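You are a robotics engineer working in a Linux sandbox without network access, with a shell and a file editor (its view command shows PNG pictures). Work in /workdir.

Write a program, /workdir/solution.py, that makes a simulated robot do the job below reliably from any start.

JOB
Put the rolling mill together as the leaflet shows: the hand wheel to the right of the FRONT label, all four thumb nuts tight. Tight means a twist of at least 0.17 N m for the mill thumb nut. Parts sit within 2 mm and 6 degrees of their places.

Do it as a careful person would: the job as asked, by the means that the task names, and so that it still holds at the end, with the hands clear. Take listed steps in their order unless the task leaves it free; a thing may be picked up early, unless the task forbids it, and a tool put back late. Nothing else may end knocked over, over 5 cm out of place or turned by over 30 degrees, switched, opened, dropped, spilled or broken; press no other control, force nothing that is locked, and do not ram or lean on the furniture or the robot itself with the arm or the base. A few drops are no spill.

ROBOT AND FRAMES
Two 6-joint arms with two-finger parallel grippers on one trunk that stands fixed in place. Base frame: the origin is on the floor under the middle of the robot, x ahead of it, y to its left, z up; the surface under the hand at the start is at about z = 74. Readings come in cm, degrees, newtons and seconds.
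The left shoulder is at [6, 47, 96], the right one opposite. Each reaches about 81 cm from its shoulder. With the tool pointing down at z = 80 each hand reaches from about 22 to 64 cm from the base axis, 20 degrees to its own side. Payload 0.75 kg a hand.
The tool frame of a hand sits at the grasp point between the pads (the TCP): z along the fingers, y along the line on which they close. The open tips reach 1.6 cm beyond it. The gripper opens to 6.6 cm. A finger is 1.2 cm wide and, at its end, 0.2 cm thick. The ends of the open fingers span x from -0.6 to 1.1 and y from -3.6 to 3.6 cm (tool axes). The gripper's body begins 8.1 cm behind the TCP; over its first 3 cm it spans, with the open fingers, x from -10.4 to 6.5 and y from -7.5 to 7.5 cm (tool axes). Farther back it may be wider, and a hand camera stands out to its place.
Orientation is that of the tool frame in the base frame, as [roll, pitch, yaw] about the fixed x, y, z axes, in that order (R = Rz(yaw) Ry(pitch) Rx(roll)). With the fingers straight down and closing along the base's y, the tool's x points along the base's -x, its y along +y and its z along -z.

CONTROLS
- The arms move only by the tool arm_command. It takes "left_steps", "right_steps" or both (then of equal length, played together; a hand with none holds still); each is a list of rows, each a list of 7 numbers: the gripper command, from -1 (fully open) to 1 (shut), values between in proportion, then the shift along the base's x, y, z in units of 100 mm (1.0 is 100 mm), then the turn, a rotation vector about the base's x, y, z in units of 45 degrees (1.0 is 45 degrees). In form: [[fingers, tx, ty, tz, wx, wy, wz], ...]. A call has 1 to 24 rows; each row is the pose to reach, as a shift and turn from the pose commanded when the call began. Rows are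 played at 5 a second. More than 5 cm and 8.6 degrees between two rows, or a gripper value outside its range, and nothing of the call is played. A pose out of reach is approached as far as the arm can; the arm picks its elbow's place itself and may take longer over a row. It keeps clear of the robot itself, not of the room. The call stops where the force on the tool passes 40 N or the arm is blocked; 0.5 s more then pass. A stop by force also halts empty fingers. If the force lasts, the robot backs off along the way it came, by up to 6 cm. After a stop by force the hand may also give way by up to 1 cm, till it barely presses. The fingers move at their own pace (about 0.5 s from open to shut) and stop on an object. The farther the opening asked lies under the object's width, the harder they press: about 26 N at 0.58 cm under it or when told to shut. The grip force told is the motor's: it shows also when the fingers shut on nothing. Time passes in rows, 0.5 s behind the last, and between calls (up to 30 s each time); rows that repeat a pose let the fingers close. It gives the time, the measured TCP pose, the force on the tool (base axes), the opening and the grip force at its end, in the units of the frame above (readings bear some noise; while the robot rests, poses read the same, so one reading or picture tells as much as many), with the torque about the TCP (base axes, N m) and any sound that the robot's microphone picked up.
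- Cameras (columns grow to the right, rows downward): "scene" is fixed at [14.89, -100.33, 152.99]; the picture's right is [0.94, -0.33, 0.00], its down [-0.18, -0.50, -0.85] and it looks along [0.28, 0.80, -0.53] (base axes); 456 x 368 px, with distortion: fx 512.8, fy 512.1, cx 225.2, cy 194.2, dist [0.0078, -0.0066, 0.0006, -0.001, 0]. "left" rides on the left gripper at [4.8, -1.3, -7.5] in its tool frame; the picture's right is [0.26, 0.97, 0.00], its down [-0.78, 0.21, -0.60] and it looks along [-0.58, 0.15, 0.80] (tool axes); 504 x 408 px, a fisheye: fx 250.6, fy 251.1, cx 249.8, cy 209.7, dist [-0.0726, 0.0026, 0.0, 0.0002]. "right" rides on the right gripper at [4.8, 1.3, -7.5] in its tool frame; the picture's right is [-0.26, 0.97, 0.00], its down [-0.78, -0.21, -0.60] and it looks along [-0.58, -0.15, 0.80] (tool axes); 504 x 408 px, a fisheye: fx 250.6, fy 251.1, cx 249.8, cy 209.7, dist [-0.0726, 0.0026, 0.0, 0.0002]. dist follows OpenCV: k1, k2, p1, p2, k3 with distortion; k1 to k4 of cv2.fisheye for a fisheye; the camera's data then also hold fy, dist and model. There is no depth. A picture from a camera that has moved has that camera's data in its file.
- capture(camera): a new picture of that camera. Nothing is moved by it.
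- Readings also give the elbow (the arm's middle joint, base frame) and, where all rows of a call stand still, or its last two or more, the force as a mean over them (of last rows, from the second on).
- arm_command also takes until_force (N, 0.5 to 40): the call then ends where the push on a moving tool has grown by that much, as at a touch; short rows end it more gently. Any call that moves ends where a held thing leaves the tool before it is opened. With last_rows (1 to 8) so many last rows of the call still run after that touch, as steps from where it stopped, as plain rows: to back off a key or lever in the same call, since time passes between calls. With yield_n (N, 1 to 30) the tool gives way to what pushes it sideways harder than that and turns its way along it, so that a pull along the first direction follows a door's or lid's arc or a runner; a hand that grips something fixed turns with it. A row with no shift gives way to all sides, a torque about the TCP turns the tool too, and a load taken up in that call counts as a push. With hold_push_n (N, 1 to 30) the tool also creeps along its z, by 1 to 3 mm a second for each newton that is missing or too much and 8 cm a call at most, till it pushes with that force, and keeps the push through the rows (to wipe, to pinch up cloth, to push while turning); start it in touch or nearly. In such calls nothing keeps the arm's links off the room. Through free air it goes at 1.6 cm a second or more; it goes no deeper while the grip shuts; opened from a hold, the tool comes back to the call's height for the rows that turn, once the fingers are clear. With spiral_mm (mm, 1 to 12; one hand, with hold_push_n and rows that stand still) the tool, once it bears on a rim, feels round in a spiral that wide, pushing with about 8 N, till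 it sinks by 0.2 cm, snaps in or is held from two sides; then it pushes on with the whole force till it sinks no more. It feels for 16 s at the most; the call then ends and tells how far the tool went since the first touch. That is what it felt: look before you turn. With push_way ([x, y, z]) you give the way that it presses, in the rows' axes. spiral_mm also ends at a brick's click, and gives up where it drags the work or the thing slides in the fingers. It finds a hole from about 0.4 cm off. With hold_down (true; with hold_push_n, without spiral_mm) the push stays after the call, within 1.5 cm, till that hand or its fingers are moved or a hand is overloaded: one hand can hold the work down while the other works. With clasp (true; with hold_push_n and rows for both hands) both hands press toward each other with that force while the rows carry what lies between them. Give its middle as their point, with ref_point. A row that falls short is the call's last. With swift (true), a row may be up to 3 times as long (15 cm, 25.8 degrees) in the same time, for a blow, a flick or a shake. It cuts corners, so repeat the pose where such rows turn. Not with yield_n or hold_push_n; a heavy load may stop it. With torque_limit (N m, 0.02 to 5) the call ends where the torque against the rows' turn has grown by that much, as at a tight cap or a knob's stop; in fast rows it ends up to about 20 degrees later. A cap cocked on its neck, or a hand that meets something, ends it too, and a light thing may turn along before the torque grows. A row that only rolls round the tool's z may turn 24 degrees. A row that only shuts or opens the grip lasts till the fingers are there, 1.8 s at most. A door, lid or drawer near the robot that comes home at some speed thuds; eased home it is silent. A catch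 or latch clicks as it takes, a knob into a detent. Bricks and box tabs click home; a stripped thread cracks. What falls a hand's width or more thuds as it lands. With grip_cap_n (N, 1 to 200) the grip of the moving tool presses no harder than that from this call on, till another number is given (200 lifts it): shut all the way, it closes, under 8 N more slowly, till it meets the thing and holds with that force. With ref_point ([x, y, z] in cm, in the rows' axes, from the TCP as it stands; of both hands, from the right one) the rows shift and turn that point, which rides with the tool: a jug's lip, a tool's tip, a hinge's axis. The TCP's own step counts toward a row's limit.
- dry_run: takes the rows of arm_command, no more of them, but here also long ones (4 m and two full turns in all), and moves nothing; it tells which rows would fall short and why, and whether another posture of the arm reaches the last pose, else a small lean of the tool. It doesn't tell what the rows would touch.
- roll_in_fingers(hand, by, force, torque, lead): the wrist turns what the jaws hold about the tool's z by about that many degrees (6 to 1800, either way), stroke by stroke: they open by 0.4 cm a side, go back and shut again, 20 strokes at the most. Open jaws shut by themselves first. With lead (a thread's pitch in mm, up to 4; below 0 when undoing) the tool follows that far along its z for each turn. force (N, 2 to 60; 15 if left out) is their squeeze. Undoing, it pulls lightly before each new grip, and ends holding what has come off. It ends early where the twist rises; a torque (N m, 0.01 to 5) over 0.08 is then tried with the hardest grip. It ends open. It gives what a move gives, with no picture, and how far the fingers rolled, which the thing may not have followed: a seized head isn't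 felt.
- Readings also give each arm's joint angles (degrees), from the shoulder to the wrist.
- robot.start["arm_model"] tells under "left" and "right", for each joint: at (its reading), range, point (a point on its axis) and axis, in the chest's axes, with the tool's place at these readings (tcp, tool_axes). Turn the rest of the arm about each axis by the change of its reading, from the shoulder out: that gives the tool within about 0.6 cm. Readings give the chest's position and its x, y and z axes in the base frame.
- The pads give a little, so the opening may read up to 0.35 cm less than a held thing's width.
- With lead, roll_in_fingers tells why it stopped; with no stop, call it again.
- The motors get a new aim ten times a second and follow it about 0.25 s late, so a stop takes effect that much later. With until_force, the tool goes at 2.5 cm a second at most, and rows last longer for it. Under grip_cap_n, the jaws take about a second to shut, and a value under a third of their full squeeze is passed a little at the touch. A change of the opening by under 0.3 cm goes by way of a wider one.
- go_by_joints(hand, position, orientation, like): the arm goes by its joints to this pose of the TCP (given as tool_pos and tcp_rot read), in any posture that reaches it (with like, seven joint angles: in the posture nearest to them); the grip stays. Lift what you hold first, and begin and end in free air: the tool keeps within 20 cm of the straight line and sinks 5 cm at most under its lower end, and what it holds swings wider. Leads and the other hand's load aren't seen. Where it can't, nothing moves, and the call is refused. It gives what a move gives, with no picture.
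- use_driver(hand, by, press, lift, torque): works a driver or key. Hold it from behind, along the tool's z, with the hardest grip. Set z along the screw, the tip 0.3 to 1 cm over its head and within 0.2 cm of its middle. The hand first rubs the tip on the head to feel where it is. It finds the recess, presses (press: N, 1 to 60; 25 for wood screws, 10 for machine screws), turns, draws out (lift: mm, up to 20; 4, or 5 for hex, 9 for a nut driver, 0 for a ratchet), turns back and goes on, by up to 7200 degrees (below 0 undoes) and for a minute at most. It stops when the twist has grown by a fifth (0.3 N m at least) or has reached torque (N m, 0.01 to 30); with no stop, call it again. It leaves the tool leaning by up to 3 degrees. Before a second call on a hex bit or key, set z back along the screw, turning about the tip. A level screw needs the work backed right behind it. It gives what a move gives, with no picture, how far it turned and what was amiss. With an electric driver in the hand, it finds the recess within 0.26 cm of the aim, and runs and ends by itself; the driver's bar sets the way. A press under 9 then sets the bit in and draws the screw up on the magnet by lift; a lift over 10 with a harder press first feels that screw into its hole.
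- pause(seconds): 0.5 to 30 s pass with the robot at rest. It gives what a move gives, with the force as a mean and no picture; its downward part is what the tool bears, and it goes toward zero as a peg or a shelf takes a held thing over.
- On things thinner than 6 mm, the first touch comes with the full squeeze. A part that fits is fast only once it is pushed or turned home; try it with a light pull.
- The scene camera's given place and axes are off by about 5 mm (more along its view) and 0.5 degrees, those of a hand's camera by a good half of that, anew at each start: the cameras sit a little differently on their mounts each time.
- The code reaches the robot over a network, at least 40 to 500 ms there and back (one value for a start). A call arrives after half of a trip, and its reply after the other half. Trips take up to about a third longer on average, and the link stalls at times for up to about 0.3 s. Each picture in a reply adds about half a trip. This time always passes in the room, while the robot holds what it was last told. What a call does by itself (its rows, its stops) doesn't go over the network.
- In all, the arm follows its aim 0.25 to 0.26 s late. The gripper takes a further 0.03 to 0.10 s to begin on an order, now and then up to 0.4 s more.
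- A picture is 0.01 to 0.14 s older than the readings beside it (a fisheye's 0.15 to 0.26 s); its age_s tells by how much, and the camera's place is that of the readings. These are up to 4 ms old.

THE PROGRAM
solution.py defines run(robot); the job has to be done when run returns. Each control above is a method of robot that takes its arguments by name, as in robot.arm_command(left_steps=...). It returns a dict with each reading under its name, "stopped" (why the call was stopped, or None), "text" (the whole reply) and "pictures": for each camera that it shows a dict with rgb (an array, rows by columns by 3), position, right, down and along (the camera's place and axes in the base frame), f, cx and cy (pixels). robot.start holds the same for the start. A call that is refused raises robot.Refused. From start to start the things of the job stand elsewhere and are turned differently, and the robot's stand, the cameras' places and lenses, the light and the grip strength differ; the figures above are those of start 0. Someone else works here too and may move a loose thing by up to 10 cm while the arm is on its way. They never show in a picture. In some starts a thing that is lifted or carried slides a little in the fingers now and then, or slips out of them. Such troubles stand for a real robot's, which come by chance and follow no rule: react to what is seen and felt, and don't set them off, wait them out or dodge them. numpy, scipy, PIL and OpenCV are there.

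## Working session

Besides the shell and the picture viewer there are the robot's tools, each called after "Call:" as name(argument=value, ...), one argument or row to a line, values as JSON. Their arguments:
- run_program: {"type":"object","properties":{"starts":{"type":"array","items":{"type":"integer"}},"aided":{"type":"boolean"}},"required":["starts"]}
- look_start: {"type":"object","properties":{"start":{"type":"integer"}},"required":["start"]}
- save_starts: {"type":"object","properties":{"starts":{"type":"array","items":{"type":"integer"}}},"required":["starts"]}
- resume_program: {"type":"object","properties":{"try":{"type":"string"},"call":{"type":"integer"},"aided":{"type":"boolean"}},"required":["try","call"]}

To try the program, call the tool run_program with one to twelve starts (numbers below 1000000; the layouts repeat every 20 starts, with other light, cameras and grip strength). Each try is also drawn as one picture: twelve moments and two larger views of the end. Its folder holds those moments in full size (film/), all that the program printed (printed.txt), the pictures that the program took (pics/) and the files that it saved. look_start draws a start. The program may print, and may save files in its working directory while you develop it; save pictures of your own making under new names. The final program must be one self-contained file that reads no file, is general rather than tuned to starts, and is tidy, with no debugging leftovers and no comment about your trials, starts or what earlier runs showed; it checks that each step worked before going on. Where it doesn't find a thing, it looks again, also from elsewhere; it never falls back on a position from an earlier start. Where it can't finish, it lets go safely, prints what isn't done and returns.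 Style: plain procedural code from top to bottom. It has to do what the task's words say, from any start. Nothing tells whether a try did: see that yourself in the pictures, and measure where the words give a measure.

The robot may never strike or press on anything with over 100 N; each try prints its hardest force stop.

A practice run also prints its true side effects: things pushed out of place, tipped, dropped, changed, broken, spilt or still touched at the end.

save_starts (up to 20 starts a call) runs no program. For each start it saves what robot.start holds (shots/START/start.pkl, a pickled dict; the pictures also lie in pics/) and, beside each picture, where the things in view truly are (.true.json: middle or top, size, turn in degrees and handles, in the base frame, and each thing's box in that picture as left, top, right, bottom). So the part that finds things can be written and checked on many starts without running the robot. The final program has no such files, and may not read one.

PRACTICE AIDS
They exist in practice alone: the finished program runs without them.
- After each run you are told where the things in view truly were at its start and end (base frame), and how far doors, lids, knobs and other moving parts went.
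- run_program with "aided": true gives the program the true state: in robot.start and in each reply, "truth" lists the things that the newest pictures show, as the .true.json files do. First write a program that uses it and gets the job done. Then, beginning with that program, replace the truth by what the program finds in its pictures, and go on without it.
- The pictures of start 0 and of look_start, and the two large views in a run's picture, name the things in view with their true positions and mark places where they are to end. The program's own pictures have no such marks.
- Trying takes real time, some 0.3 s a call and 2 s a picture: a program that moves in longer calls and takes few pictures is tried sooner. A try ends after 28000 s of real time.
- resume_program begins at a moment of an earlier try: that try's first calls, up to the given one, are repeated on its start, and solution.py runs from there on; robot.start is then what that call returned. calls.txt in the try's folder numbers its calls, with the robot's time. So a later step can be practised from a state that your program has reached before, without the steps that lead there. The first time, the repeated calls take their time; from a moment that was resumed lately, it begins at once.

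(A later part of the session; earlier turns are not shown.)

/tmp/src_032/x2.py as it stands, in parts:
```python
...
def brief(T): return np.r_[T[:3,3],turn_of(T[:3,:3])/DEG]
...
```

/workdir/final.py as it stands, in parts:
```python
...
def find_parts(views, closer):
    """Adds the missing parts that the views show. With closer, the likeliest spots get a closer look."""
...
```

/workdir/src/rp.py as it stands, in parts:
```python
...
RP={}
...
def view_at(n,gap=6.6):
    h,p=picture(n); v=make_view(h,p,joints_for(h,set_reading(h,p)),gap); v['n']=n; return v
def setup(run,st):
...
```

```bash
cd /workdir; ls runs/047_start259 | head -30; tail -5 runs/047_start259/printed.txt; tail -4 runs/047_start259/calls.txt; head -60 runs/047_start259/out.txt | tr -s ' ' | cut -c1-150; grep "find yoke" runs/047_start259/out.txt | tr -s ' ' | cut -c1-120 | sort -k6 -r | head; cat src/p4_eye.py
```

```text
calls.txt
ck_0.pkl
ck_1.pkl
ck_2.pkl
ck_3.pkl
ck_4.pkl
ck_5.pkl
ck_6.pkl
ck_7.pkl
ck_8.pkl
ck_9.pkl
film
film.png
out.txt
pics
printed.txt
solution.py
Trying again, because a yoke was not found.
Trying again, because a yoke was not found.
Trying again, because a yoke was not found.
Trying again, because a yoke was not found.
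Trying again, because a yoke was not found.
1142 2086.2 s capture
1143 2092.0 s arm_command
1144 2094.3 s arm_command
1145 2094.5 s capture
[17 17s] TROUBLE the fingers were not seen well enough
[68 72s] spot frame 0.69
[68 77s] frame 11 1.14 [48.97 17.79 74.8 0. 0. 0.22]
[68 77s] TROUBLE the frame was not seen well enough
[82 96s] TROUBLE the fingers were not seen well enough
[133 166s] spot frame 0.68
[133 176s] frame 10 1.03 [49.1 18.05 74.8 0. 0. 0.54]
[136 180s] label 20 20 2.611111111111111
[136 185s] find wheel False 0.5 [50.29 39.28 77.75 0.48 7.36 0.94]
[136 187s] find yoke False 0.05 [59.3 -6.52 75.67 2.17 6.21 88.83]
[136 189s] find yoke False 0.1 [71.54 29.74 76.16 -1.46 5.95 2.34]
[136 193s] find gear False 0.12 [59.23 37.34 76.37 0.08 17.13 17.82]
[136 194s] find gear False 0.11 [ 71.39 28.53 77.16 -13.76 -4.81 -0.8 ]
[136 195s] find gear False 0.13 [ 41.75 -3.44 76. -1.7 -0.18 -11.81]
[136 196s] find gear False 0.1 [75.21 15.3 75.84 10.5 20.66 -1.08]
[136 196s] find gear False 0.12 [79.17 31.47 74.7 -5.87 4.28 3.95]
[136 197s] find gear False 0.07 [24.46 33.99 76.16 2.64 12.96 14.4 ]
[136 201s] find cap False 0.58 [36.6 40.1 76.06 2.55 1.35 45.91]
[136 205s] find cap False 0.53 [64.84 37.14 74.92 0.06 -0.79 49.79]
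[136 207s] find bronze False 0.59 [ 29.25 52.74 75.11 -0.14 -3.03 102.78]
[136 210s] find bronze False 0.49 [ 58.37 25.52 75.41 -0.53 -1.56 114.23]
[136 210s] find nut False 0.2 [ 65.65 29.9 76.36 -27. -10.76 -0.02]
[136 211s] find nut False 0.19 [ 42.81 42.76 75.18 -10.15 17.54 -0.31]
[136 211s] find nut False 0.62 [34.9 23.96 75.49 -3.8 1.63 -3.56]
[136 211s] find nut False 0.57 [36.2 19.91 75.49 3.98 -0.15 -1.94]
[136 211s] find nut False 0.39 [36.18 2.9 75.13 -4.41 -1.6 -4.47]
[136 211s] find nut False 0.62 [34.24 11.79 75.43 -1.6 -4.71 -1.01]
[136 213s] find double False 0.48 [65.74 29.95 75.19 -1.64 -0.72 72.7 ]
[136 214s] find double False 0.53 [42.06 42.04 76.47 0.83 0.34 40.72]
[136 216s] find roller False 0.45 [57.57 39.15 77.74 -0.44 -8.56 0.74]
[141 236s] WIDE 1.52 [-0.29 1.42 -0.35 0.36 0.33 -0.45] [ 18.11 50.27 61.55 -3.62 32.12 -120.94] [11.5, -3.7, -4.1]
[143 237s] WIDE 1.50 [-0.01 1.27 -0.16 0.34 0.47 -0.19] [ 18.11 50.27 61.55 -3.62 32.12 -120.94] [15.3, -5.0, -4.4]
[144 239s] find yoke True 0.08 [68.77 28.11 75.89 5.33 0.84 59.66]
[149 248s] WIDE 0.72 [ 0.11 0.42 0.16 -0.13 0.31 -0.39] [ 40.44 52.26 59.25 0.33 31.93 -120.2 ] [9.8, 8.7, -3.7]
[150 250s] find yoke True 0.1 [ 57.78 -4.07 75.64 2.56 5.02 123.33]
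[154 261s] find gear True 0.14 [41.6 -3.27 75.84 1.09 -7.78 3.97]
[161 273s] find gear True 0.12 [ 72.49 27.38 76.72 -12.11 -0.9 7.7 ]
[164 280s] WIDE 0.77 [ 0.5 0.37 0.12 -0.14 -0.09 -0.17] [ 13.13 54.86 53.5 -3.59 35.58 119.02] [11.8, -3.1, -2.2]
[165 282s] find gear True 0.09 [79.35 33.22 76.59 2.48 15.54 15.11]
[166 284s] WIDE 0.92 [-0.36 0.66 -0.01 0.19 0.14 -0.15] [25.89 53.5 56.2 -3.64 34.24 -0.9 ] [16.5, -7.0, -4.0]
[169 288s] find gear True 0.12 [ 76.34 16.48 76.56 -16.68 -6.39 10.26]
[212 342s] find yoke True 0.07 [73.09 28.35 75.12 -2.52 -2.79 44.13]
[217 353s] WIDE 0.71 [-0.05 0.19 0.84 0.18 -0.58 0.17] [ 40.19 65.48 28.28 0.22 64.67 -120.09] [-5.8, -4.4, -1.0]
[218 354s] find yoke True 0.07 [ 57.36 -5.07 76.51 3.09 -0.82 120.69]
[223 364s] find handle True 0.03 [ 41.79 -15.44 77.37 2.4 -11.7 11.35]
[227 374s] find gear True 0.14 [ 41.7 -3.1 75.96 -1.51 -10.23 2.55]
[233 385s] find gear True 0.11 [ 73.27 28.98 76.2 -0.79 -13.55 8.63]
[237 391s] find gear True 0.12 [79.26 26.44 76.08 22.59 -1.69 14.84]
[242 398s] find gear True 0.13 [ 73.14 17.62 76.88 -12.71 -1.84 7.06]
[242 398s] CHECKPOINT 0 cpu 51 clock 434.4
[242 400s] plan bronze [ 58.37 25.52 75.58 -0. -0. 114.24] cost 9.4 left [41.52 31.98 75.58 0. 0. 0. ] lean 20 20 2.45 5
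[245 407s] pick 0.57 [ 58.4 25.45 75.52 0.97 0.58 114.05] [-0.08 -0. -0.06 0.85 -0.42 -0.19]
[251 414s] held 0.58 [ 0.03 0.02 -0.05 0.28 0.54 0.16] 2.43
[255 420s] down [ 0.01 0.04 0.06 -0.07 0.4 -0.03]
[257 427s] plan nut [36.2 19.91 75.5 0. -0. -1.94] cost 5.0 left [31.99 18.39 75.5 0. 0. 60. ] lean 0 0 2.35 18
[259 432s] pick 0.67 [36.25 19.85 75.56 -1.06 -0.41 -3.53] [ 0.05 -0.06 0.06 -1.05 -0.43 -1.59]
[266 437s] held 0.65 [-0.08 0.01 -0.09 -1.3 -0.48 -0.03] 2.22
[269 442s] down [-0.01 -0.21 0.14 -0.59 0.01 0.18]
[271 446s] post -13.7 left 0 [ -5.08 4.2 4.83 169.14 0. 61.56] 40 [ 46. 26. 120. -89. 26. -59.] [ 49. 25. 123. -91. 27. -55.]
[274 449s] mill 0.51 377 [-0.15 -0.14 0.07 -0.04 0.26 -0.66]
[995 1422s] find yoke True 0.14 [ 57.44 -5.37 77.16 4.9 1.39 122.64]
[683 1014s] find yoke True 0.11 [ 57.72 -5.08 76.84 -0.54 4.01 121.84]
[767 1127s] find yoke True 0.11 [ 57.61 -5.16 76.78 -1.29 3.77 122.38]
[136 189s] find yoke False 0.1 [71.54 29.74 76.16 -1.46 5.95 2.34]
[150 250s] find yoke True 0.1 [ 57.78 -4.07 75.64 2.56 5.02 123.33]
[609 904s] find yoke True 0.09 [ 57.53 -4.77 76.61 -1.76 3.14 121.62]
[989 1412s] find yoke True 0.08 [76.2 24.98 75.77 -7.09 -1.02 30.13]
[835 1208s] find yoke True 0.08 [75.99 25.72 76.23 1.74 -2.51 31.8 ]
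[144 239s] find yoke True 0.08 [68.77 28.11 75.89 5.33 0.84 59.66]
[761 1117s] find yoke True 0.07 [75.94 25.71 76.49 -1.29 -0.74 31.4 ]


def finger_outline(gap):
    """Points on the edges of both fingers that the hand camera sees against the room, and their directions."""
    points, ways = [], []
    for side in (1, -1):
        for a, b, along in (((0.866, 0, 1.478), (-0.114, 0, 1.478), np.linspace(0.25, 0.75, 4)),
                            ((-0.114, 0, 1.478), (-2.725, 0.729, -5.7), np.linspace(0.05, 0.95, 24)),
                            ((1.9, 2.466, -3.7), (0.866, 0.206, 1.478), np.linspace(0.25, 0.92, 14))):
            way = np.subtract(b, a)
            points.append((a + np.outer(along, way) + gap / 2 * Y) * [1, side, 1])
            ways.append(np.tile(unit(way) * [side, 1, side], (len(along), 1)))
    return np.vstack(points), np.vstack(ways)


def calibrate_eye(hand, shots):
    """The pose of a hand camera in the tool frame, from (picture, gap) pairs that show the fingers."""
    mount = pose((4.8, 1.27 * SIDE[hand], -7.48), turn(Z * (90 + 14.85 * SIDE[hand]) * DEG) @ turn(X * -36.65 * DEG))
    points, ways = np.array([finger_outline(gap) for _, gap in shots]).swapaxes(0, 1)

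    def drawn(step):
        T = inv(stepped(mount, step))
        pixels = project(shots[0][0], apply(T, points))
        return pixels, unit(project(shots[0][0], apply(T, points + 0.01 * ways)) - pixels)[..., ::-1] * [-1, 1]

    def profiles(images, step, offsets):
        pixels, normals = drawn(step)
        lines = pixels[:, :, None] + np.array(offsets)[:, None] * normals[:, :, None]
        return np.array([read_pixels(image, line) for image, line in zip(images, lines)])

    def rough(darkness):
        """Lays the outline round what is about as dark as given."""
        shift = np.zeros(3)
        for blur in (10, 5, 2):
            masks = [cv2.GaussianBlur(np.clip(1.2 * (p['rgb'].max(2) / darkness - 1), 0, 1), (0, 0), blur) for p, _ in shots]
            shift = minimize(lambda s: np.diff(profiles(masks, np.r_[s, 0, 0, 0], (blur, -blur))).mean(), shift,
                             method='Nelder-Mead', options={'initial_simplex': shift + 0.03 * blur * np.eye(4, 3), 'xatol': 0.01}).x
        return np.r_[shift, 0, 0, 0]

    def fine(step):
        """Draws the outline onto the nearest edges. Returns the share of it that then lies on one, and the step."""
        for reach in (8, 5, 3, 2):
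            offsets = np.arange(-reach - 1, reach + 1.1, 0.25)
            grey = profiles(greys, step, offsets)
            rise = grey[..., 4:] - grey[..., :-4]
            near = abs(np.arange(rise.shape[2]) - rise.argmax(2)[..., None]) < 6
            weight = np.maximum(rise - 0.6 * rise.max(2, keepdims=True), 0) * near + 1e-9
            pixels, normals = drawn(step)
            found = pixels + (weight @ offsets[2:-2] / weight.sum(2))[..., None] * normals
            sharp = rise.max(2) > 20
            result = least_squares(lambda s: np.r_[np.sum((drawn(s)[0] - found) * normals, 2)[sharp], s[3:] / (0.7 * DEG)],
                                   step, loss='cauchy', f_scale=0.6)
            step = result.x
        return np.sum(abs(result.fun[:-3]) < 0.7) / sharp.size, step

    greys = [cv2.GaussianBlur(p['rgb'].mean(2), (0, 0), 0.7) for p, _ in shots]
    tries = [fine(rough(darkness)) for darkness in (35, 55, 80, 110)]
    state['eyes'] = tries  # dev
    share, step = max(tries, key=lambda t: t[0])
    if share < 0.55 - 0.03 * state['tries']:
        raise Trouble('the fingers were not seen well enough')
    return stepped(mount, step)
```

```bash
cd /workdir/src; cat pics.py; ls ../runs/047_start259/pics | grep png | head -40 | tr '\n' ' '; python3 pics.py 47 259 0 40 1 4
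```

```text
# pics.py RUN START from to step [cols] [crop x0,y0,x1,y1]: contact sheet of the pictures of a run without logs
import sys,glob,cv2,numpy as np,os
run,st,a,b,step=map(int,sys.argv[1:6]); cols=int(sys.argv[6]) if len(sys.argv)>6 else 8
box=eval(sys.argv[7]) if len(sys.argv)>7 else (60,10,440,400)
F=sorted((int(os.path.basename(f).split('_')[0]),f) for f in glob.glob(f'/workdir/runs/{run:03d}_start{st}*/pics/*.png'))
F=[f for f in F if a<=f[0]<=b][::step]; w=1600//cols; out=[]
for n,f in F:
    im=cv2.imread(f)[box[1]:box[3],box[0]:box[2]][::-1,::-1]; im=cv2.resize(im,(w,w*im.shape[0]//im.shape[1]),interpolation=cv2.INTER_AREA if w<im.shape[1] else cv2.INTER_CUBIC)
    im=(255*(im/255.)**.8).astype(np.uint8); cv2.putText(im,str(n),(3,14),0,.5,(0,255,255),1,cv2.LINE_AA); out.append(im)
out+=[0*out[0]]*(-len(out)%cols)
cv2.imwrite('/workdir/v/a.png',np.vstack([np.hstack(out[k:k+cols]) for k in range(0,len(out),cols)])); print(len(F))
000_left.png 000_right.png 000_scene.png 006_left.png 008_left.png 010_left.png 015_right.png 017_right.png 020_right.png 022_left.png 024_left.png 027_left.png 029_right.png 031_right.png 033_right.png 037_left.png 040_left.png 042_left.png 044_left.png 047_left.png 049_left.png 052_left.png 054_left.png 056_left.png 062_right.png 064_right.png 066_right.png 069_right.png 071_right.png 074_right.png 076_right.png 079_right.png 081_right.png 084_left.png 086_left.png 088_left.png 093_right.png 095_right.png 097_right.png 1000_right.png Traceback (most recent call last):
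  File "/workdir/src/pics.py", line 11, in <module>
    cv2.imwrite('/workdir/v/a.png',np.vstack([np.hstack(out[k:k+cols]) for k in range(0,len(out),cols)])); print(len(F))
                                              ~~~~~~~~~^^^^^^^^^^^^^^^
    return _nx.concatenate(arrs, 1, dtype=dtype, casting=casting)
           ~~~~~~~~~~~~~~~^^^^^^^^^^^^^^^^^^^^^^^^^^^^^^^^^^^^^^^
ValueError: all the input array dimensions except for the concatenation axis must match exactly, but along dimension 0, the array at index 0 has size 410 and the array at index 2 has size 376
```

View /workdir/v/a.png

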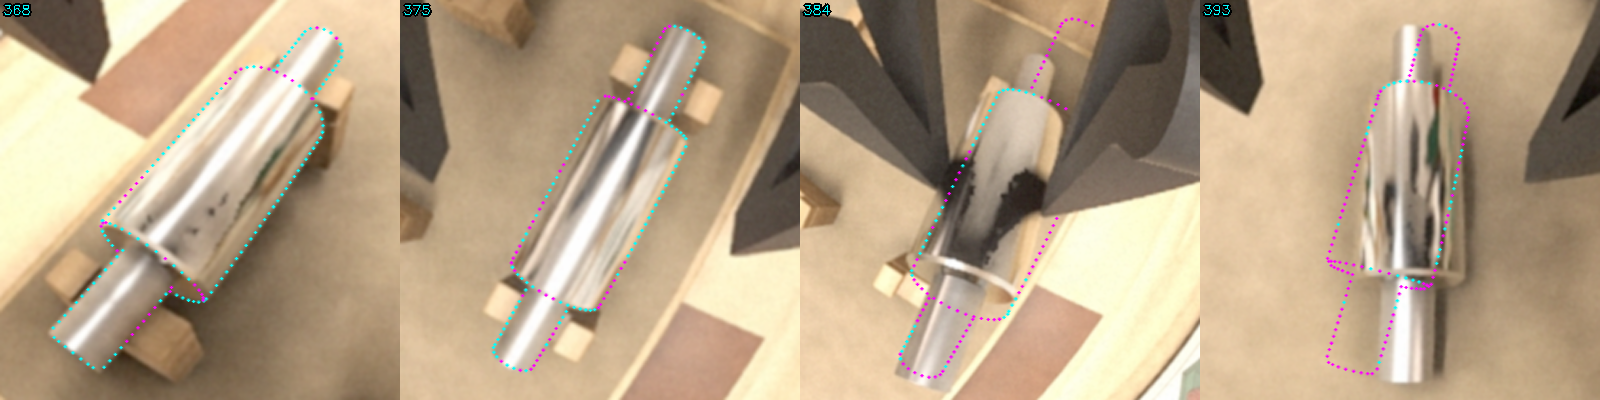

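```bash
cd /workdir; python3 - <<'E'
import cv2,numpy as np,glob
d='runs/047_start259/pics/'
F=['010_left','020_right','015_right','047_left','069_right','074_right']
im=[cv2.imread(d+f+'.png') for f in F]
cv2.imwrite('v/a.png',np.vstack([np.hstack(im[:3]),np.hstack(im[3:])]))
E
cat src/p3a_view.py; sed -n 17,131p src/p3_fit.py; ls runs/047_start259/pics | grep -c png
```

```text
# ---------------------------------------------------------------- pictures
# A view is a picture with its slopes, and with the hand's joint angles at the time.

OPPONENT = np.float32([[0.3, 0.5, 0.2], [0.9, -0.9, 0], [0.4, 0.4, -0.8]])
BOARD_TINT = (0.15, 0.26)


def make_view(hand, picture, q, gap):
    eye = arms[hand]['eye']
    lens = {key: picture[key] for key in ('f', 'fy', 'cx', 'cy', 'dist', 'model')}
    if 'clear' not in arms[hand]:
        rows, columns = np.indices(picture['rgb'].shape[:2])
        clear = np.hypot(columns - lens['cx'], rows - lens['cy']) < 246
        clear &= rays(lens, np.dstack([columns, rows])) @ eye[2, :3] > 0.08
        arms[hand]['clear'] = np.pad(clear[3:-3, 3:-3], 3)
    soft = cv2.GaussianBlur(picture['rgb'].astype(np.float32), (0, 0), 0.7)
    channels = cv2.transform(soft, OPPONENT)
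    gx, gy = (cv2.Sobel(channels, -1, dx, 1 - dx).round().astype(np.int16) for dx in (1, 0))
    return {'hand': hand, 'q': q, 'lens': lens, 'rgb': soft.astype(np.uint8), 'gx': gx, 'gy': gy, 'paints': {},
            'floor': 12 + 0.12 * channels[..., 0], 'clear': arms[hand]['clear'],
            'fingers': faces_in(inv(eye), [faces_of(solid) for solid in finger_solids(gap, 0.08)])}


def tint_of(rgb):
    """Red over green and green over blue, as logarithms."""
    return -np.diff(np.log(rgb.astype(np.float32) + 8))


def paint_map(view, paint, glints=True):
    """How well each pixel suits a paint, from 0 to 255. With glints, the paint may also look white or dull."""
    if (paint, glints) not in view['paints']:
        a, b = np.moveaxis(tint_of(view['rgb']) - np.float32(arms[view['hand']]['tint']), 2, 0)
        blue = view['rgb'][..., 2].astype(np.float32)
        around = cv2.resize(cv2.medianBlur(view['rgb'][::4, ::4, 2].copy(), 31), blue.shape[::-1])
        white = np.minimum(blue - 215, blue - around - 30) / 250
        tests = {GREEN: (-0.21 - a, b - a - 0.02, b + 0.3),
                 BLUE: (-0.27 - a - b, -0.14 - b) if glints else (-0.52 - a - b, -0.3 - b, -0.15 - a),
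                 BRONZE: (a - 0.2, b - 0.08, b - a + 0.3, 1.1 * a + 0.12 - b),
                 BRASS: (b - 0.21, b - 1.2 * a - 0.1),
                 RED: (a - 0.22, a - b - 0.27),
                 IRON: (-0.14 - b, b + 0.42, 0.17 - abs(a + 0.13), (225 - view['rgb'][..., 1].astype(np.float32)) / 250),
                 STEEL: (0.2 - 0.3 * blue / (around + np.float32(1)), 0.18 - abs(a), 0.35 - abs(b))}
        suits = np.minimum.reduce(tests[paint])
        if glints and paint in (BLUE, BRONZE, BRASS, IRON):
            suits = np.maximum(suits, white)
        view['paints'][paint, glints] = np.clip(128 + 1800 * suits, 0, 255).astype(np.uint8)
    return view['paints'][paint, glints]
DRAW=__import__('collections').deque(maxlen=1)  # dev



def hidden(points, faces):
    """Which points (camera axes) have one of the convex solids between them and the camera."""
    planes = np.vstack(faces).astype(np.float32)
    first = np.cumsum([0] + [len(f) for f in faces[:-1]])
    rate = planes[:, :3] @ points.T.astype(np.float32)
    cross = -planes[:, 3:] / np.where(rate == 0, 1e-9, rate)
    enter = np.maximum.reduceat(np.where(rate < 0, cross, 0), first)
    leave = np.minimum.reduceat(np.where(rate >= 0, cross, 1), first)
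    return (np.minimum(leave, 1) - np.maximum(enter, 0) > 0.002).any(0)


def cross_rows(a, b):
    return a[:, [1, 2, 0]] * b[:, [2, 0, 1]] - a[:, [2, 0, 1]] * b[:, [1, 2, 0]]


def visible_edges(view, form, T, screens):
    """Edge samples of a shape at T (camera axes) that the view shows, with their pixels and outward normals."""
    e = form['edges']
    sight = unit(e[:, :3] - inv(T)[:3, 3])
    first, second = np.sum(e[:, 6:9] * sight, 1), np.sum(e[:, 9:12] * sight, 1)
    between = unit(e[:, 6:9] + e[:, 9:12])
    across = cross_rows(e[:, 3:6], sight)
    keep = (np.minimum(first, second) <= 0) & (length(across) > 0.2)
    across = unit(across) * np.where(np.sum(across * between, 1) < 0, -1, 1)[:, None]
    crease = np.maximum(first, second) < -0.05
    out = np.where(crease[:, None], between, across)
    points = e[:, :3] + e[:, 12:13] * out
    seen = apply(T, points)
    pixels = project(view['lens'], seen)
    column, row = np.clip(pixels.round().astype(int), 0, np.array(view['clear'].shape[::-1]) - 1).T
    keep = np.flatnonzero(keep & view['clear'][row, column])
    own = faces_in(T, form['faces'])
    keep = keep[~hidden(apply(T, points[keep] + (0.03 + 0.5 * np.minimum(e[keep, 12:13], 0.1)) * out[keep]), own + screens)]
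    along = project(view['lens'], seen[keep] + 0.01 * e[keep, 3:6] @ T[:3, :3].T) - pixels[keep]
    normals = unit(along[:, ::-1] * [1, -1])
    beside = seen[keep] + 0.012 * length(seen[keep])[:, None] * across[keep] @ T[:3, :3].T
    normals *= np.sign(np.sum(normals * (project(view['lens'], beside) - pixels[keep]), 1, keepdims=True))
    return {'points': points[keep], 'pixels': pixels[keep], 'normals': normals, 'paint': e[keep, 13].astype(int),
            'crease': crease[keep], 'rim': ~crease[keep] & ~hidden(4 * beside, own),
            'weight': np.minimum(1, 10 * length(along)), 'index': keep, 'out': out[keep]}


def read_pixels(image, pixels):
    return cv2.remap(image, pixels.astype(np.float32), None, cv2.INTER_LINEAR, borderMode=cv2.BORDER_REPLICATE)


def edge_candidates(view, edges, reach):
    """For each edge sample: offsets along its normal where the picture has an edge, and how well each suits."""
    offsets = np.arange(-reach - 2, reach + 3.0)
    normals = edges['normals'][:, None]
    line = edges['pixels'][:, None] + offsets[:, None] * normals
    gx, gy = read_pixels(view['gx'], line), read_pixels(view['gy'], line)
    across = length(gx * normals[..., :1] + gy * normals[..., 1:])
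    along = length(gy * normals[..., :1] - gx * normals[..., 1:])[:, 2:-2]
    before, here, after = across[:, 1:-3], across[:, 2:-2], across[:, 3:-1]
    where = offsets[2:-2] + np.clip(0.5 * (after - before) / np.maximum(2 * here - before - after, 1e-6), -0.5, 0.5)
    floor = read_pixels(view['floor'], line[:, 2:-2])
    strength = (here >= before) * (here > after) * here ** 2 / (here ** 2 + floor ** 2 + 2 * along ** 2)
    for paint in np.unique(edges['paint']):
        if paint < STEEL:
            rows = edges['paint'] == paint
            share = read_pixels(paint_map(view, paint), line[rows]) / 255
            inside, outside = np.maximum(share[:, :-4], share[:, 1:-3]), share[:, 4:]
            suits = np.where(edges['rim'][rows, None], inside * (1 - 0.8 * outside), np.maximum(inside, outside))
            strength[rows] *= 0.15 + 0.85 * suits
    return where, strength


def edge_rates(lens, T, points, normals):
    """Pixels of the points, and how far a step of the shape in its own axes moves each along its normal."""
    seen = apply(T, points)
    pixels = project(lens, seen)
    shift = np.sum((project(lens, seen[:, None] + 1e-3 * T[:3, :3].T) - pixels[:, None]) * normals[:, None], 2) * 1e3
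    return pixels, np.c_[shift, cross_rows(points, shift)]


def fit(view, form, guess, slack, screens=(), reaches=(6, 3, 2), start=None):
    """Fits a shape's edges to a view. guess is its pose in camera axes, slack the covariance of that guess.

    Returns the pose, the share of its edges that the picture bears out, their number and the covariance."""
    T, prior = guess if start is None else start, np.linalg.inv(slack)
    result = {'pose': T, 'score': 0.0, 'count': 0.0, 'slack': slack}
    for reach in reaches:
        edges = visible_edges(view, form, T, view['fingers'] + list(screens))
        if len(edges['points']) < 8:
            return result
        where, strength = edge_candidates(view, edges, reach + 1)
        for spread in np.array([0.6, 0.45, 0.35]) * reach:
            pixels, J = edge_rates(view['lens'], T, edges['points'], edges['normals'])
            miss = where - np.sum((pixels - edges['pixels']) * edges['normals'], 1)[:, None]
            pull = strength * np.exp(-0.5 * (miss / spread) ** 2)
            weight = edges['weight'] * pull.max(1) / max(spread, 0.7) ** 2
            miss = np.sum(pull ** 2 * miss, 1) / (np.sum(pull ** 2, 1) + 1e-12)
            H = J.T @ (J * weight[:, None]) + prior
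            T = stepped(T, np.linalg.solve(H, J.T @ (weight * miss) - prior @ step_of(inv(guess) @ T)))
        count = edges['weight'].sum()
        result = {'pose': T, 'score': edges['weight'] @ pull.max(1) / (count + 3), 'count': count,
                  'slack': np.linalg.inv(H)}
        result.update({'edges': edges, 'miss': miss + np.sum((pixels - edges['pixels']) * edges['normals'], 1), 'pull': pull.max(1)})  # dev
    return result


def edge_maps(view):
    """How much of an edge the picture has at each pixel, for eight directions."""
    if 'maps' not in view:
        gx, gy = view['gx'].astype(np.float32), view['gy'].astype(np.float32)
        xx, xy, yy = (cv2.transform(product, np.ones((1, 3))) for product in (gx * gx, gx * gy, gy * gy))
        angles = np.arange(8, dtype=np.float32) * np.pi / 8
        slopes = [abs(c * c * xx + 2 * c * s * xy + s * s * yy) for c, s in zip(np.cos(angles), np.sin(angles))]
        view['maps'] = [(255 * s / (s + 4 * view['floor'] ** 2 + 3 * slopes[k - 4])).astype(np.uint8)
                        for k, s in enumerate(slopes)]
    return view['maps']


403
```

View /workdir/v/a.png

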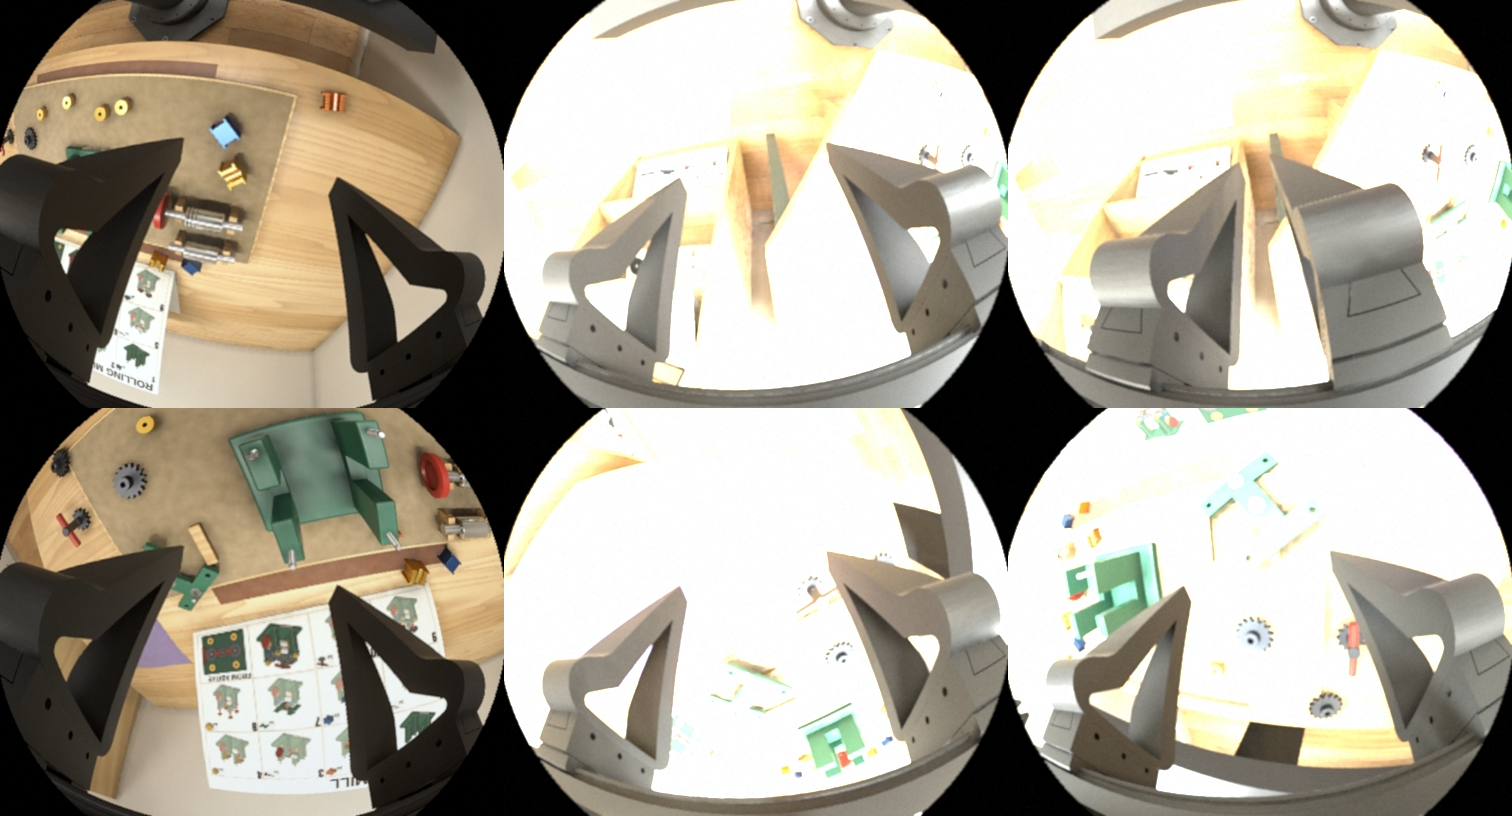

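```bash
cd /workdir; python3 - <<'E'
import cv2,numpy as np,glob,os
rows=[];seen=set()
for d in sorted(glob.glob('runs/0[34]*')):
    s=int(d.split('start')[1].split('_')[0])
    if s in seen: continue
    r=[]
    for h in ('left','right'):
        F=sorted(glob.glob(d+f'/pics/*_{h}.png'),key=lambda f:int(os.path.basename(f).split('_')[0]))[5:12]
        if len(F)<5: break
        ims=[cv2.imread(f)[20:140,150:350] for f in F]
        r.append((int(np.median([np.median(i[...,1]) for i in ims])),round(float(np.mean([(i[...,2]>250).mean() for i in ims])),2)))
    else: seen.add(s); rows.append((s,*r))
print(len(rows)); print(sorted(rows,key=lambda r:-max(r[1][0],r[2][0]))[:14]); print(sorted(rows,key=lambda r:min(r[1][0],r[2][0]))[:5])
im=[cv2.imread(f) for f in ('runs/047_start259/pics/000_right.png','runs/046_start219/pics/000_right.png','runs/034_start179/pics/000_right.png')]
F=sorted(glob.glob('runs/047_start259/pics/*_right.png'),key=lambda f:int(os.path.basename(f).split('_')[0]))
im+=[cv2.imread(f) for f in (F[40],F[-8],F[-3])]
cv2.imwrite('v/a.png',np.vstack([np.hstack(im[:3]),np.hstack(im[3:])]))
E
ls shots | wc -l; cat runs/047_start259/pics/000_right.json | head -c 600
```

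```text
52
[(259, (137, 0.0), (255, 0.95)), (222, (172, 0.0), (212, 0.22)), (202, (182, 0.14), (211, 0.34)), (209, (143, 0.08), (209, 0.34)), (229, (135, 0.0), (204, 0.32)), (242, (163, 0.09), (202, 0.22)), (241, (182, 0.29), (198, 0.14)), (228, (146, 0.04), (196, 0.24)), (208, (165, 0.12), (194, 0.27)), (231, (121, 0.01), (194, 0.27)), (201, (151, 0.04), (193, 0.4)), (204, (171, 0.09), (188, 0.33)), (235, (169, 0.24), (183, 0.17)), (214, (165, 0.15), (181, 0.16))]
[(220, (102, 0.0), (178, 0.31)), (200, (109, 0.0), (145, 0.0)), (232, (111, 0.01), (141, 0.0)), (210, (112, 0.01), (142, 0.06)), (234, (117, 0.01), (142, 0.19))]
21
{"position": [30.34, -0.12, 105.72], "right": [0.2485, 0.9683, -0.0234], "down": [0.7849, -0.1872, 0.5906], "along": [0.5676, -0.1651, -0.8066], "f": 250.6, "cx": 249.8, "cy": 209.7, "fy": 251.1, "dist": [-0.0726, 0.0026, 0.0, 0.0002], "model": "fisheye", "age_s": 0.251}[ WARN:0@7.042] global loadsave.cpp:275 findDecoder imread_('runs/034_start179/pics/000_right.png'): can't open/read file: check file path/integrity
Traceback (most recent call last):
  File "<stdin>", line 17, in <module>
ValueError: all the input arrays must have same number of dimensions, but the array at index 0 has 3 dimension(s) and the array at index 2 has 1 dimension(s)
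```

View /workdir/v/a.png

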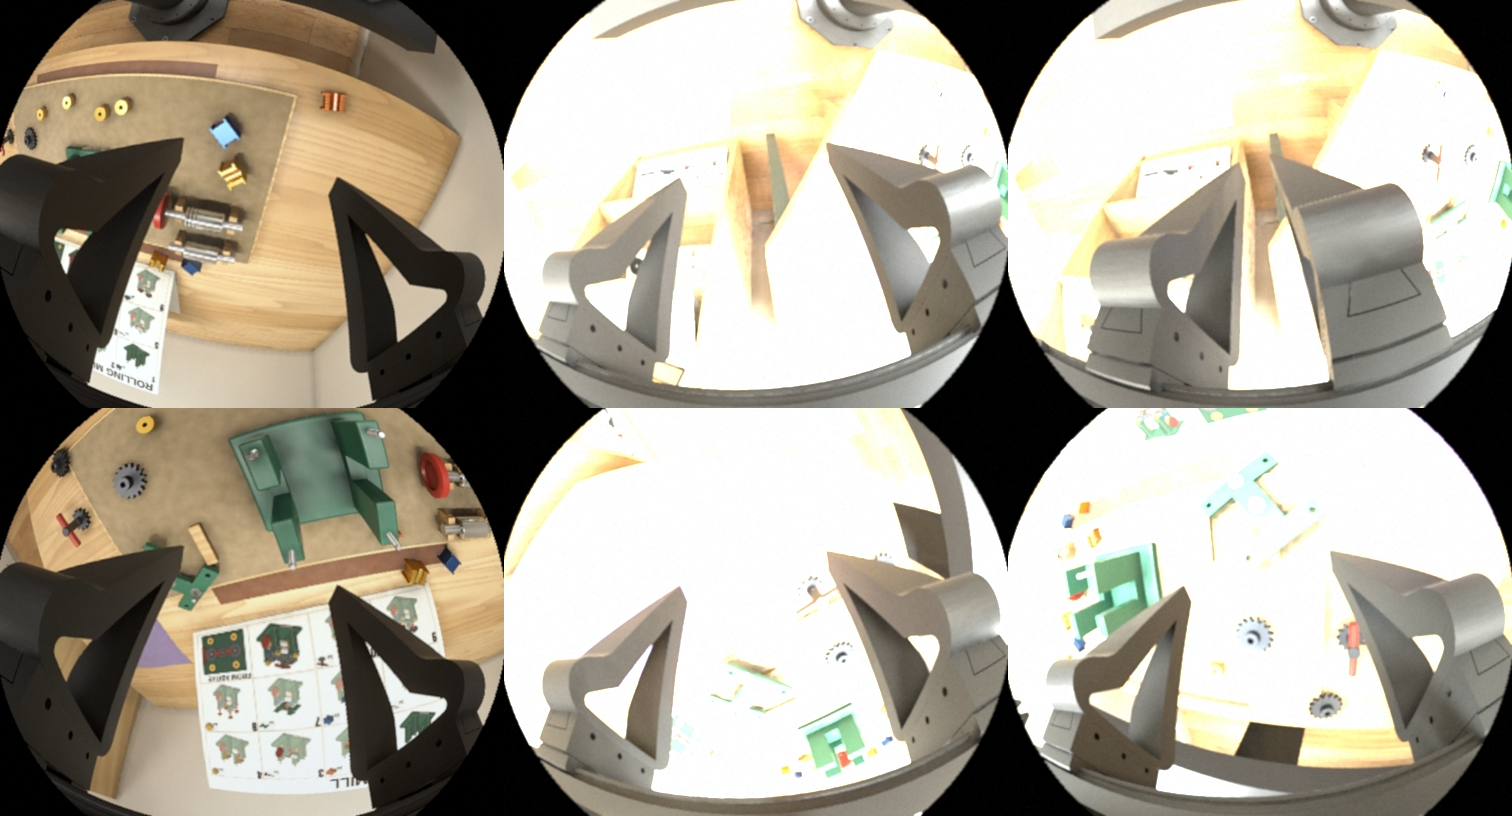

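```bash
cd /workdir; python3 - <<'E'
import cv2,numpy as np,glob,os
im=[cv2.imread(f) for f in ('runs/047_start259/pics/000_right.png','runs/046_start219/pics/000_right.png',glob.glob('shots/19/pics/*right.png')[0])]
F=sorted(glob.glob('runs/047_start259/pics/*_right.png'),key=lambda f:int(os.path.basename(f).split('_')[0]))
im+=[cv2.imread(f) for f in (F[32],F[-8],F[-3])]
cv2.imwrite('v/a.png',np.vstack([np.hstack(im[:3]),np.hstack(im[3:])]))
E
```

```text
(no output)
```

View /workdir/v/a.png

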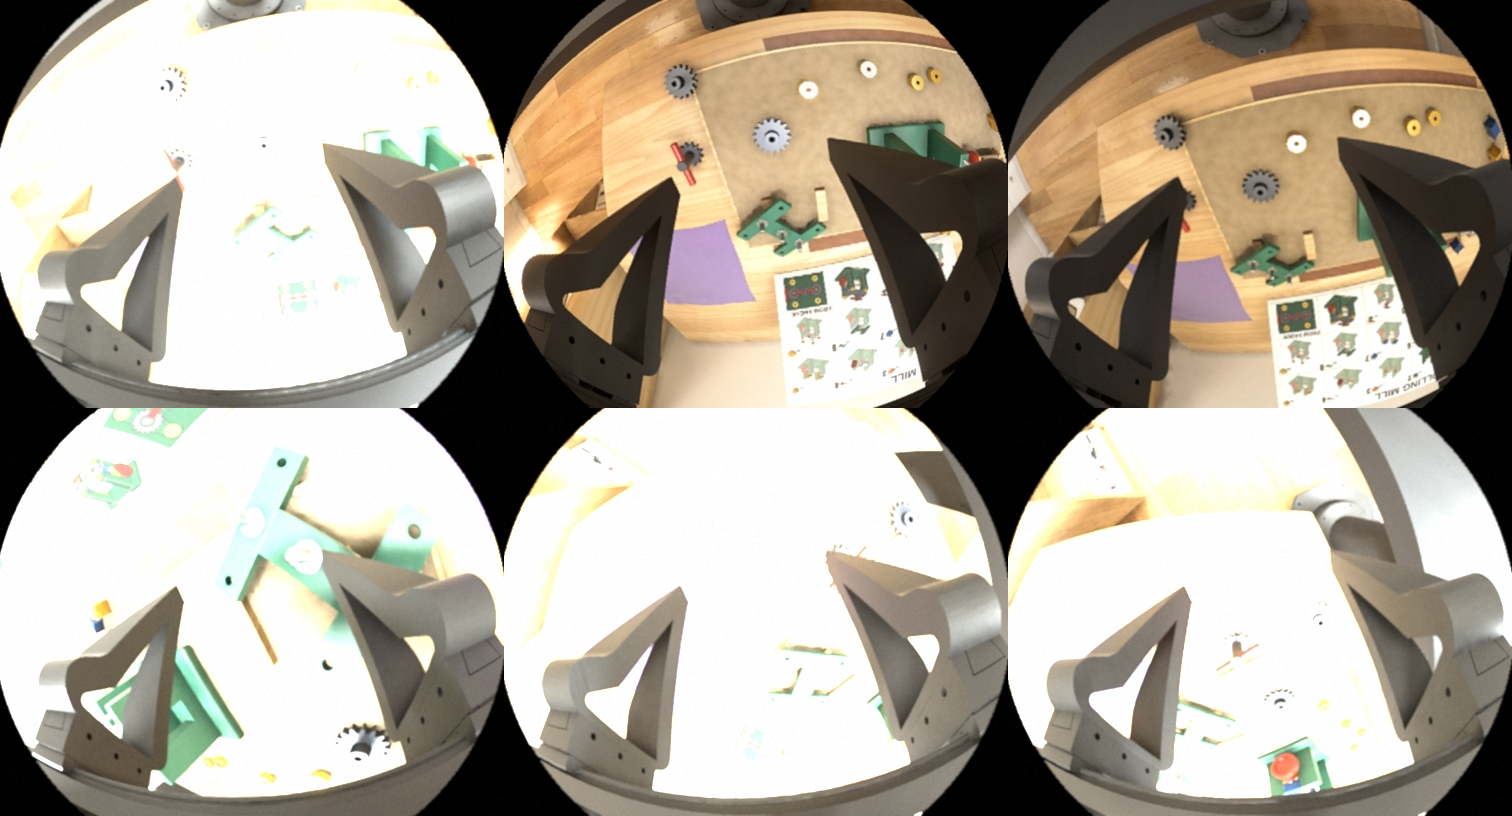

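```bash
cd /workdir; for d in runs/03[89]* runs/04*; do echo "$(grep -c capture $d/calls.txt) $(wc -l < $d/calls.txt) $(ls $d/pics 2>/dev/null| grep -c png) $d"; done | sort -rn | head -6; ls runs/047_start259/pics | grep png | sort -n | tail -2; cat src/rp.py; cat src/x2.py; cat src/live.py; df -h . | tail -1
```

```text
400 1145 403 runs/047_start259
320 937 323 runs/039_start213
313 1165 316 runs/043_start221
305 1450 308 runs/042_start209
253 1388 256 runs/042_start213
249 1353 252 runs/038_start201
1210_right.png
1213_right.png
# offline views from a run without logs: setup(run,start) redoes the survey, view_at(call,gap)
from off import *
import json,os
from PIL import Image
RP={}
def picture(n):
    f=glob.glob(RP['d']+'/pics/%03d_*.png'%n)[0]; h=f.split('_')[-1][:-4]
    p=json.load(open(f[:-3]+'json')); p['rgb']=np.array(Image.open(f).convert('RGB')); return h,p
def cam_pose(p): return pose(p['position'],Rotation.from_matrix(np.c_[p['right'],p['down'],p['along']]).as_matrix())
def set_reading(h,p):
    T=cam_pose(p)@inv(RP[h]); state['reading']={**RP['start'],h+'_tool_pos':T[:3,3],h+'_tcp_rot':Rotation.from_matrix(T[:3,:3]).as_euler('xyz',True)}; return T
def view_at(n,gap=6.6):
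    h,p=picture(n); v=make_view(h,p,joints_for(h,set_reading(h,p)),gap); v['n']=n; return v
def setup(run,st):
    RP['d']=glob.glob(f'/workdir/runs/{run:03d}_start{st}*')[0]; S=RP['start']=pickle.load(open(f'/workdir/shots/{st}/start.pkl','rb')); state['reading']=S
    for h in SIDE: RP[h]=inv(read_pose(h))@cam_pose(S['pictures'][h])
    state.update({'last seen':{},'tries':0,'troubles':0,'barred':[],'lane':np.zeros((0,2))})
    if os.path.exists(RP['d']+'/ck_0.pkl'): return ck(run,st,0)
    N=sorted(int(os.path.basename(f).split('_')[0]) for f in glob.glob(RP['d']+'/pics/*.png')); N=[n for n in N if n>0]; parts.clear()
    for k,h in enumerate(SIDE):
        arms[h]={'error':np.zeros(9),'tint':BOARD_TINT}; shots=[(picture(n)[1],g) for n,g in zip(N[3*k:],(1.3,3.3,6.6))]
        set_reading(h,shots[-1][0]); arms[h]['eye']=calibrate_eye(h,shots)
    views=[view_at(n) for n in N[6:24]]
    state['home']=facing(find_frame(views),X); parts.extend([new_part('frame',state['home'],pose()),new_part('board',state['home'])]); move_mill(state['home'])
    bare = apply(state['home'], [(x, y, 0) for x in np.arange(-17, 12, 1.5) for y in (-14, -12, -10, 10, 12)])
    for hand in SIDE:
        colours = colours_at([view for view in views if view['hand'] == hand], bare, parts[:1])
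        arms[hand]['tint'] = np.median(tint_of(colours[colours[:, 0] <= max(240, np.percentile(colours[:, 0], 15))]), 0)
    pickle.dump((arms,{k:v for k,v in state.items() if k!='robot'},parts,N[24]),open(RP['d']+'/ck_0.pkl','wb'))
from truth import layout,KIND
def brief(T): return np.r_[T[:3,3],turn_of(T[:3,:3])/DEG]
def true_pose(t):
    k=t['kind']; return pose(np.array(t['centre'])+(k=='wheel')*.9*Y,turn(Z*(t['yaw']+(0 if k in('gear','handle') else 90))*DEG))
def true_F(s): return np.array([t['centre'] for t in layout(s) if t['kind']=='roller'][0])-[8.7,21,3.1]
def true_of(part):
    t=min((t for t in state.get('truth') or () if KIND.get(t['name'])==part['kind']),key=lambda t:length(t['centre']-part['pose'][:3,3]),default=None)
    return t and (t['centre'],t['yaw'],t['tilt'])
# development loader: runs the parts in one namespace and records everything
import os,sys,pickle,time,traceback
sys.path.insert(0,'/workdir/src')
os.environ['OMP_NUM_THREADS']=os.environ['OPENBLAS_NUM_THREADS']='1'
for f in open('/workdir/src/order.txt').read().split(): exec(compile(open(f'/workdir/src/{f}.py').read(),f'/workdir/src/{f}.py','exec'))
cv2.setNumThreads(1)
np.set_printoptions(precision=2,suppress=True,linewidth=200)
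LOG=[]; OUT=open('out.txt','w'); START=int(os.getcwd().split('start')[-1].split('_')[0]); T0=time.time()
BASE=[0]
def note(*a): print('[%d %.0fs]'%(BASE[0]+len(LOG),time.time()-T0),*a,file=OUT,flush=True)
class Rec:
    def __init__(s,robot): s.r=robot; s.start=robot.start; s.Refused=robot.Refused
    def __getattr__(s,name):
        def f(**k):
            r=getattr(s.r,name)(**k)
            if name=='capture':
                LOG.append(dict(kind='pic',h=k['camera'],pic=r['pictures'][k['camera']],r=state['reading'],truth=r.get('truth'),tag=state.get('tag',''))); state['truth']=r.get('truth')
            else:
                LOG.append(dict(kind='move',name=name,k=k,r=r,tag=state.get('tag','')))
                extra=[l for l in r['text'].split('\n') if not l.startswith(('clock','left_','right_','chest','stops so far','stopped','left joints allow','right joints allow'))]
                if r['stopped'] or extra: note('   !!',name,(r['stopped'] or '')[:150],extra)
            return r
        return f
DRAW=[]
def save():
    pickle.dump(LOG,open('log.pkl','wb')); pickle.dump(DRAW,open('draw.pkl','wb'))
def checkpoint(name):
    pickle.dump((arms,{k:v for k,v in state.items() if k!='robot'},parts,BASE[0]+len(LOG)),open(f'ck_{name}.pkl','wb')); note('CHECKPOINT',name,'cpu %.0f'%time.process_time(),'clock',state['reading']['clock'])
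def restore(robot,run,name):
    import glob
    a,s,p,BASE[0]=pickle.load(open(glob.glob(f'/workdir/runs/{run:03d}_start{START}*/ck_{name}.pkl')[0],'rb')); arms.update(a); state.update(s); parts[:]=p; state.update(robot=Rec(robot),reading=robot.start if 'left_tool_pos' in robot.start else s['reading'])
    for a in arms.values(): a.setdefault('force',0*Z)
FIRST=[0]
/dev/vda        252G   24G   58G  29% /
```

Call:
save_starts(
  starts=[259,900,901,902,903,904,905,906,907,908,909,910,911,912,913,914,915,919,939,959],
)

```text
shots/259: start.pkl, pics/000_scene.true.json, pics/000_right.true.json, pics/000_left.true.json
shots/900: start.pkl, pics/000_scene.true.json, pics/000_right.true.json, pics/000_left.true.json
shots/901: start.pkl, pics/000_scene.true.json, pics/000_right.true.json, pics/000_left.true.json
shots/902: start.pkl, pics/000_scene.true.json, pics/000_right.true.json, pics/000_left.true.json
shots/903: start.pkl, pics/000_scene.true.json, pics/000_right.true.json, pics/000_left.true.json
shots/904: start.pkl, pics/000_scene.true.json, pics/000_right.true.json, pics/000_left.true.json
shots/905: start.pkl, pics/000_scene.true.json, pics/000_right.true.json, pics/000_left.true.json
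shots/906: start.pkl, pics/000_scene.true.json, pics/000_right.true.json, pics/000_left.true.json
shots/907: start.pkl, pics/000_scene.true.json, pics/000_right.true.json, pics/000_left.true.json
shots/908: start.pkl, pics/000_scene.true.json, pics/000_right.true.json, pics/000_left.true.json
shots/909: start.pkl, pics/000_scene.true.json, pics/000_right.true.json, pics/000_left.true.json
shots/910: start.pkl, pics/000_scene.true.json, pics/000_right.true.json, pics/000_left.true.json
shots/911: start.pkl, pics/000_scene.true.json, pics/000_right.true.json, pics/000_left.true.json
shots/912: start.pkl, pics/000_scene.true.json, pics/000_right.true.json, pics/000_left.true.json
shots/913: start.pkl, pics/000_scene.true.json, pics/000_right.true.json, pics/000_left.true.json
shots/914: start.pkl, pics/000_scene.true.json, pics/000_right.true.json, pics/000_left.true.json
shots/915: start.pkl, pics/000_scene.true.json, pics/000_right.true.json, pics/000_left.true.json
shots/919: start.pkl, pics/000_scene.true.json, pics/000_right.true.json, pics/000_left.true.json
shots/939: start.pkl, pics/000_scene.true.json, pics/000_right.true.json, pics/000_left.true.json
shots/959: start.pkl, pics/000_scene.true.json, pics/000_right.true.json, pics/000_left.true.json
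```

```bash
cd /workdir; cat > src/expo.py <<'E'
import cv2,numpy as np,glob
R={}
for f in glob.glob('/workdir/shots/*/pics/000_*t.png')+glob.glob('/workdir/runs/*/pics/000_*t.png'):
    s=int(f.split('/')[3].split('start')[-1].split('_')[0]); i=cv2.imread(f)[40:220,170:330]
    R[s,f.split('_')[-1][0]]=int(np.median(i[...,1]))
v=sorted(R.items(),key=lambda t:t[1]); print(len(v)//2,v[:6],v[-10:])
E
python3 src/expo.py; cd src; export OMP_NUM_THREADS=1 OPENBLAS_NUM_THREADS=1; cat > t55.py <<'E'
from rp import *
setup(47,259); dev.note=print
for h in SIDE: print(h,arms[h]['tint'],arms[h]['error'],brief(arms[h]['eye']))
N=sorted(int(os.path.basename(f).split('_')[0]) for f in glob.glob(RP['d']+'/pics/*.png')); N=[n for n in N if n>0]
print(N[:90])
arms['right']['tint']=BOARD_TINT
views=[view_at(n) for n in N[42:60]]
find_parts(views,False)
E
python3 t55.py
```

```text
103 [((234, 'l'), 104), ((902, 'r'), 111), ((912, 'r'), 111), ((1, 'l'), 116), ((13, 'l'), 117), ((914, 'l'), 118)] [((134, 'r'), 202), ((241, 'r'), 205), ((201, 'r'), 205), ((241, 'l'), 208), ((103, 'r'), 215), ((262, 'l'), 220), ((14, 'r'), 225), ((118, 'r'), 228), ((101, 'r'), 229), ((259, 'r'), 255)]
left [0.13 0.25] [-0.03  0.    0.    0.06  0.02  0.02  0.23 -0.    0.08] [  4.64  -1.67  -7.63 -31.14 -23.49  72.29]
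right [0. 0.] [-0.02 -0.   -0.   -0.    0.03 -0.   -0.23  0.    0.62] [  5.17   1.29  -7.94 -25.83 -33.49 100.37]
[6, 8, 10, 15, 17, 20, 22, 24, 27, 29, 31, 33, 37, 40, 42, 44, 47, 49, 52, 54, 56, 62, 64, 66, 69, 71, 74, 76, 79, 81, 84, 86, 88, 93, 95, 97, 100, 102, 104, 106, 109, 111, 114, 117, 119, 121, 124, 126, 129, 131, 133, 138, 140, 142, 145, 147, 149, 152, 154, 156, 160, 164, 170, 174, 177, 180, 182, 187, 190, 193, 195, 197, 199, 202, 204, 206, 208, 210, 212, 215, 217, 219, 222, 224, 226, 229, 231, 233, 235, 237]
find yoke False 0.15 [ 58.02  -4.99  76.35   6.21  -0.02 124.44]
find yoke False 0.08 [68.29 27.76 76.16 -1.52  4.71 58.44]
find gear False 0.17 [ 41.72  -3.57  75.87   0.47   0.5  -13.52]
find gear False 0.12 [ 72.    27.11  76.49  -7.62 -13.1   10.51]
find gear False 0.09 [75.34 15.27 75.94  7.73 25.98 -3.39]
find gear False 0.06 [ 25.05 -31.29  76.12  -1.46  11.94  11.68]
find gear False 0.09 [ 30.1  -13.52  75.63  14.56  -1.53   3.98]
find gear False 0.1 [78.82 31.46 75.4  -3.    0.3  -6.44]
```

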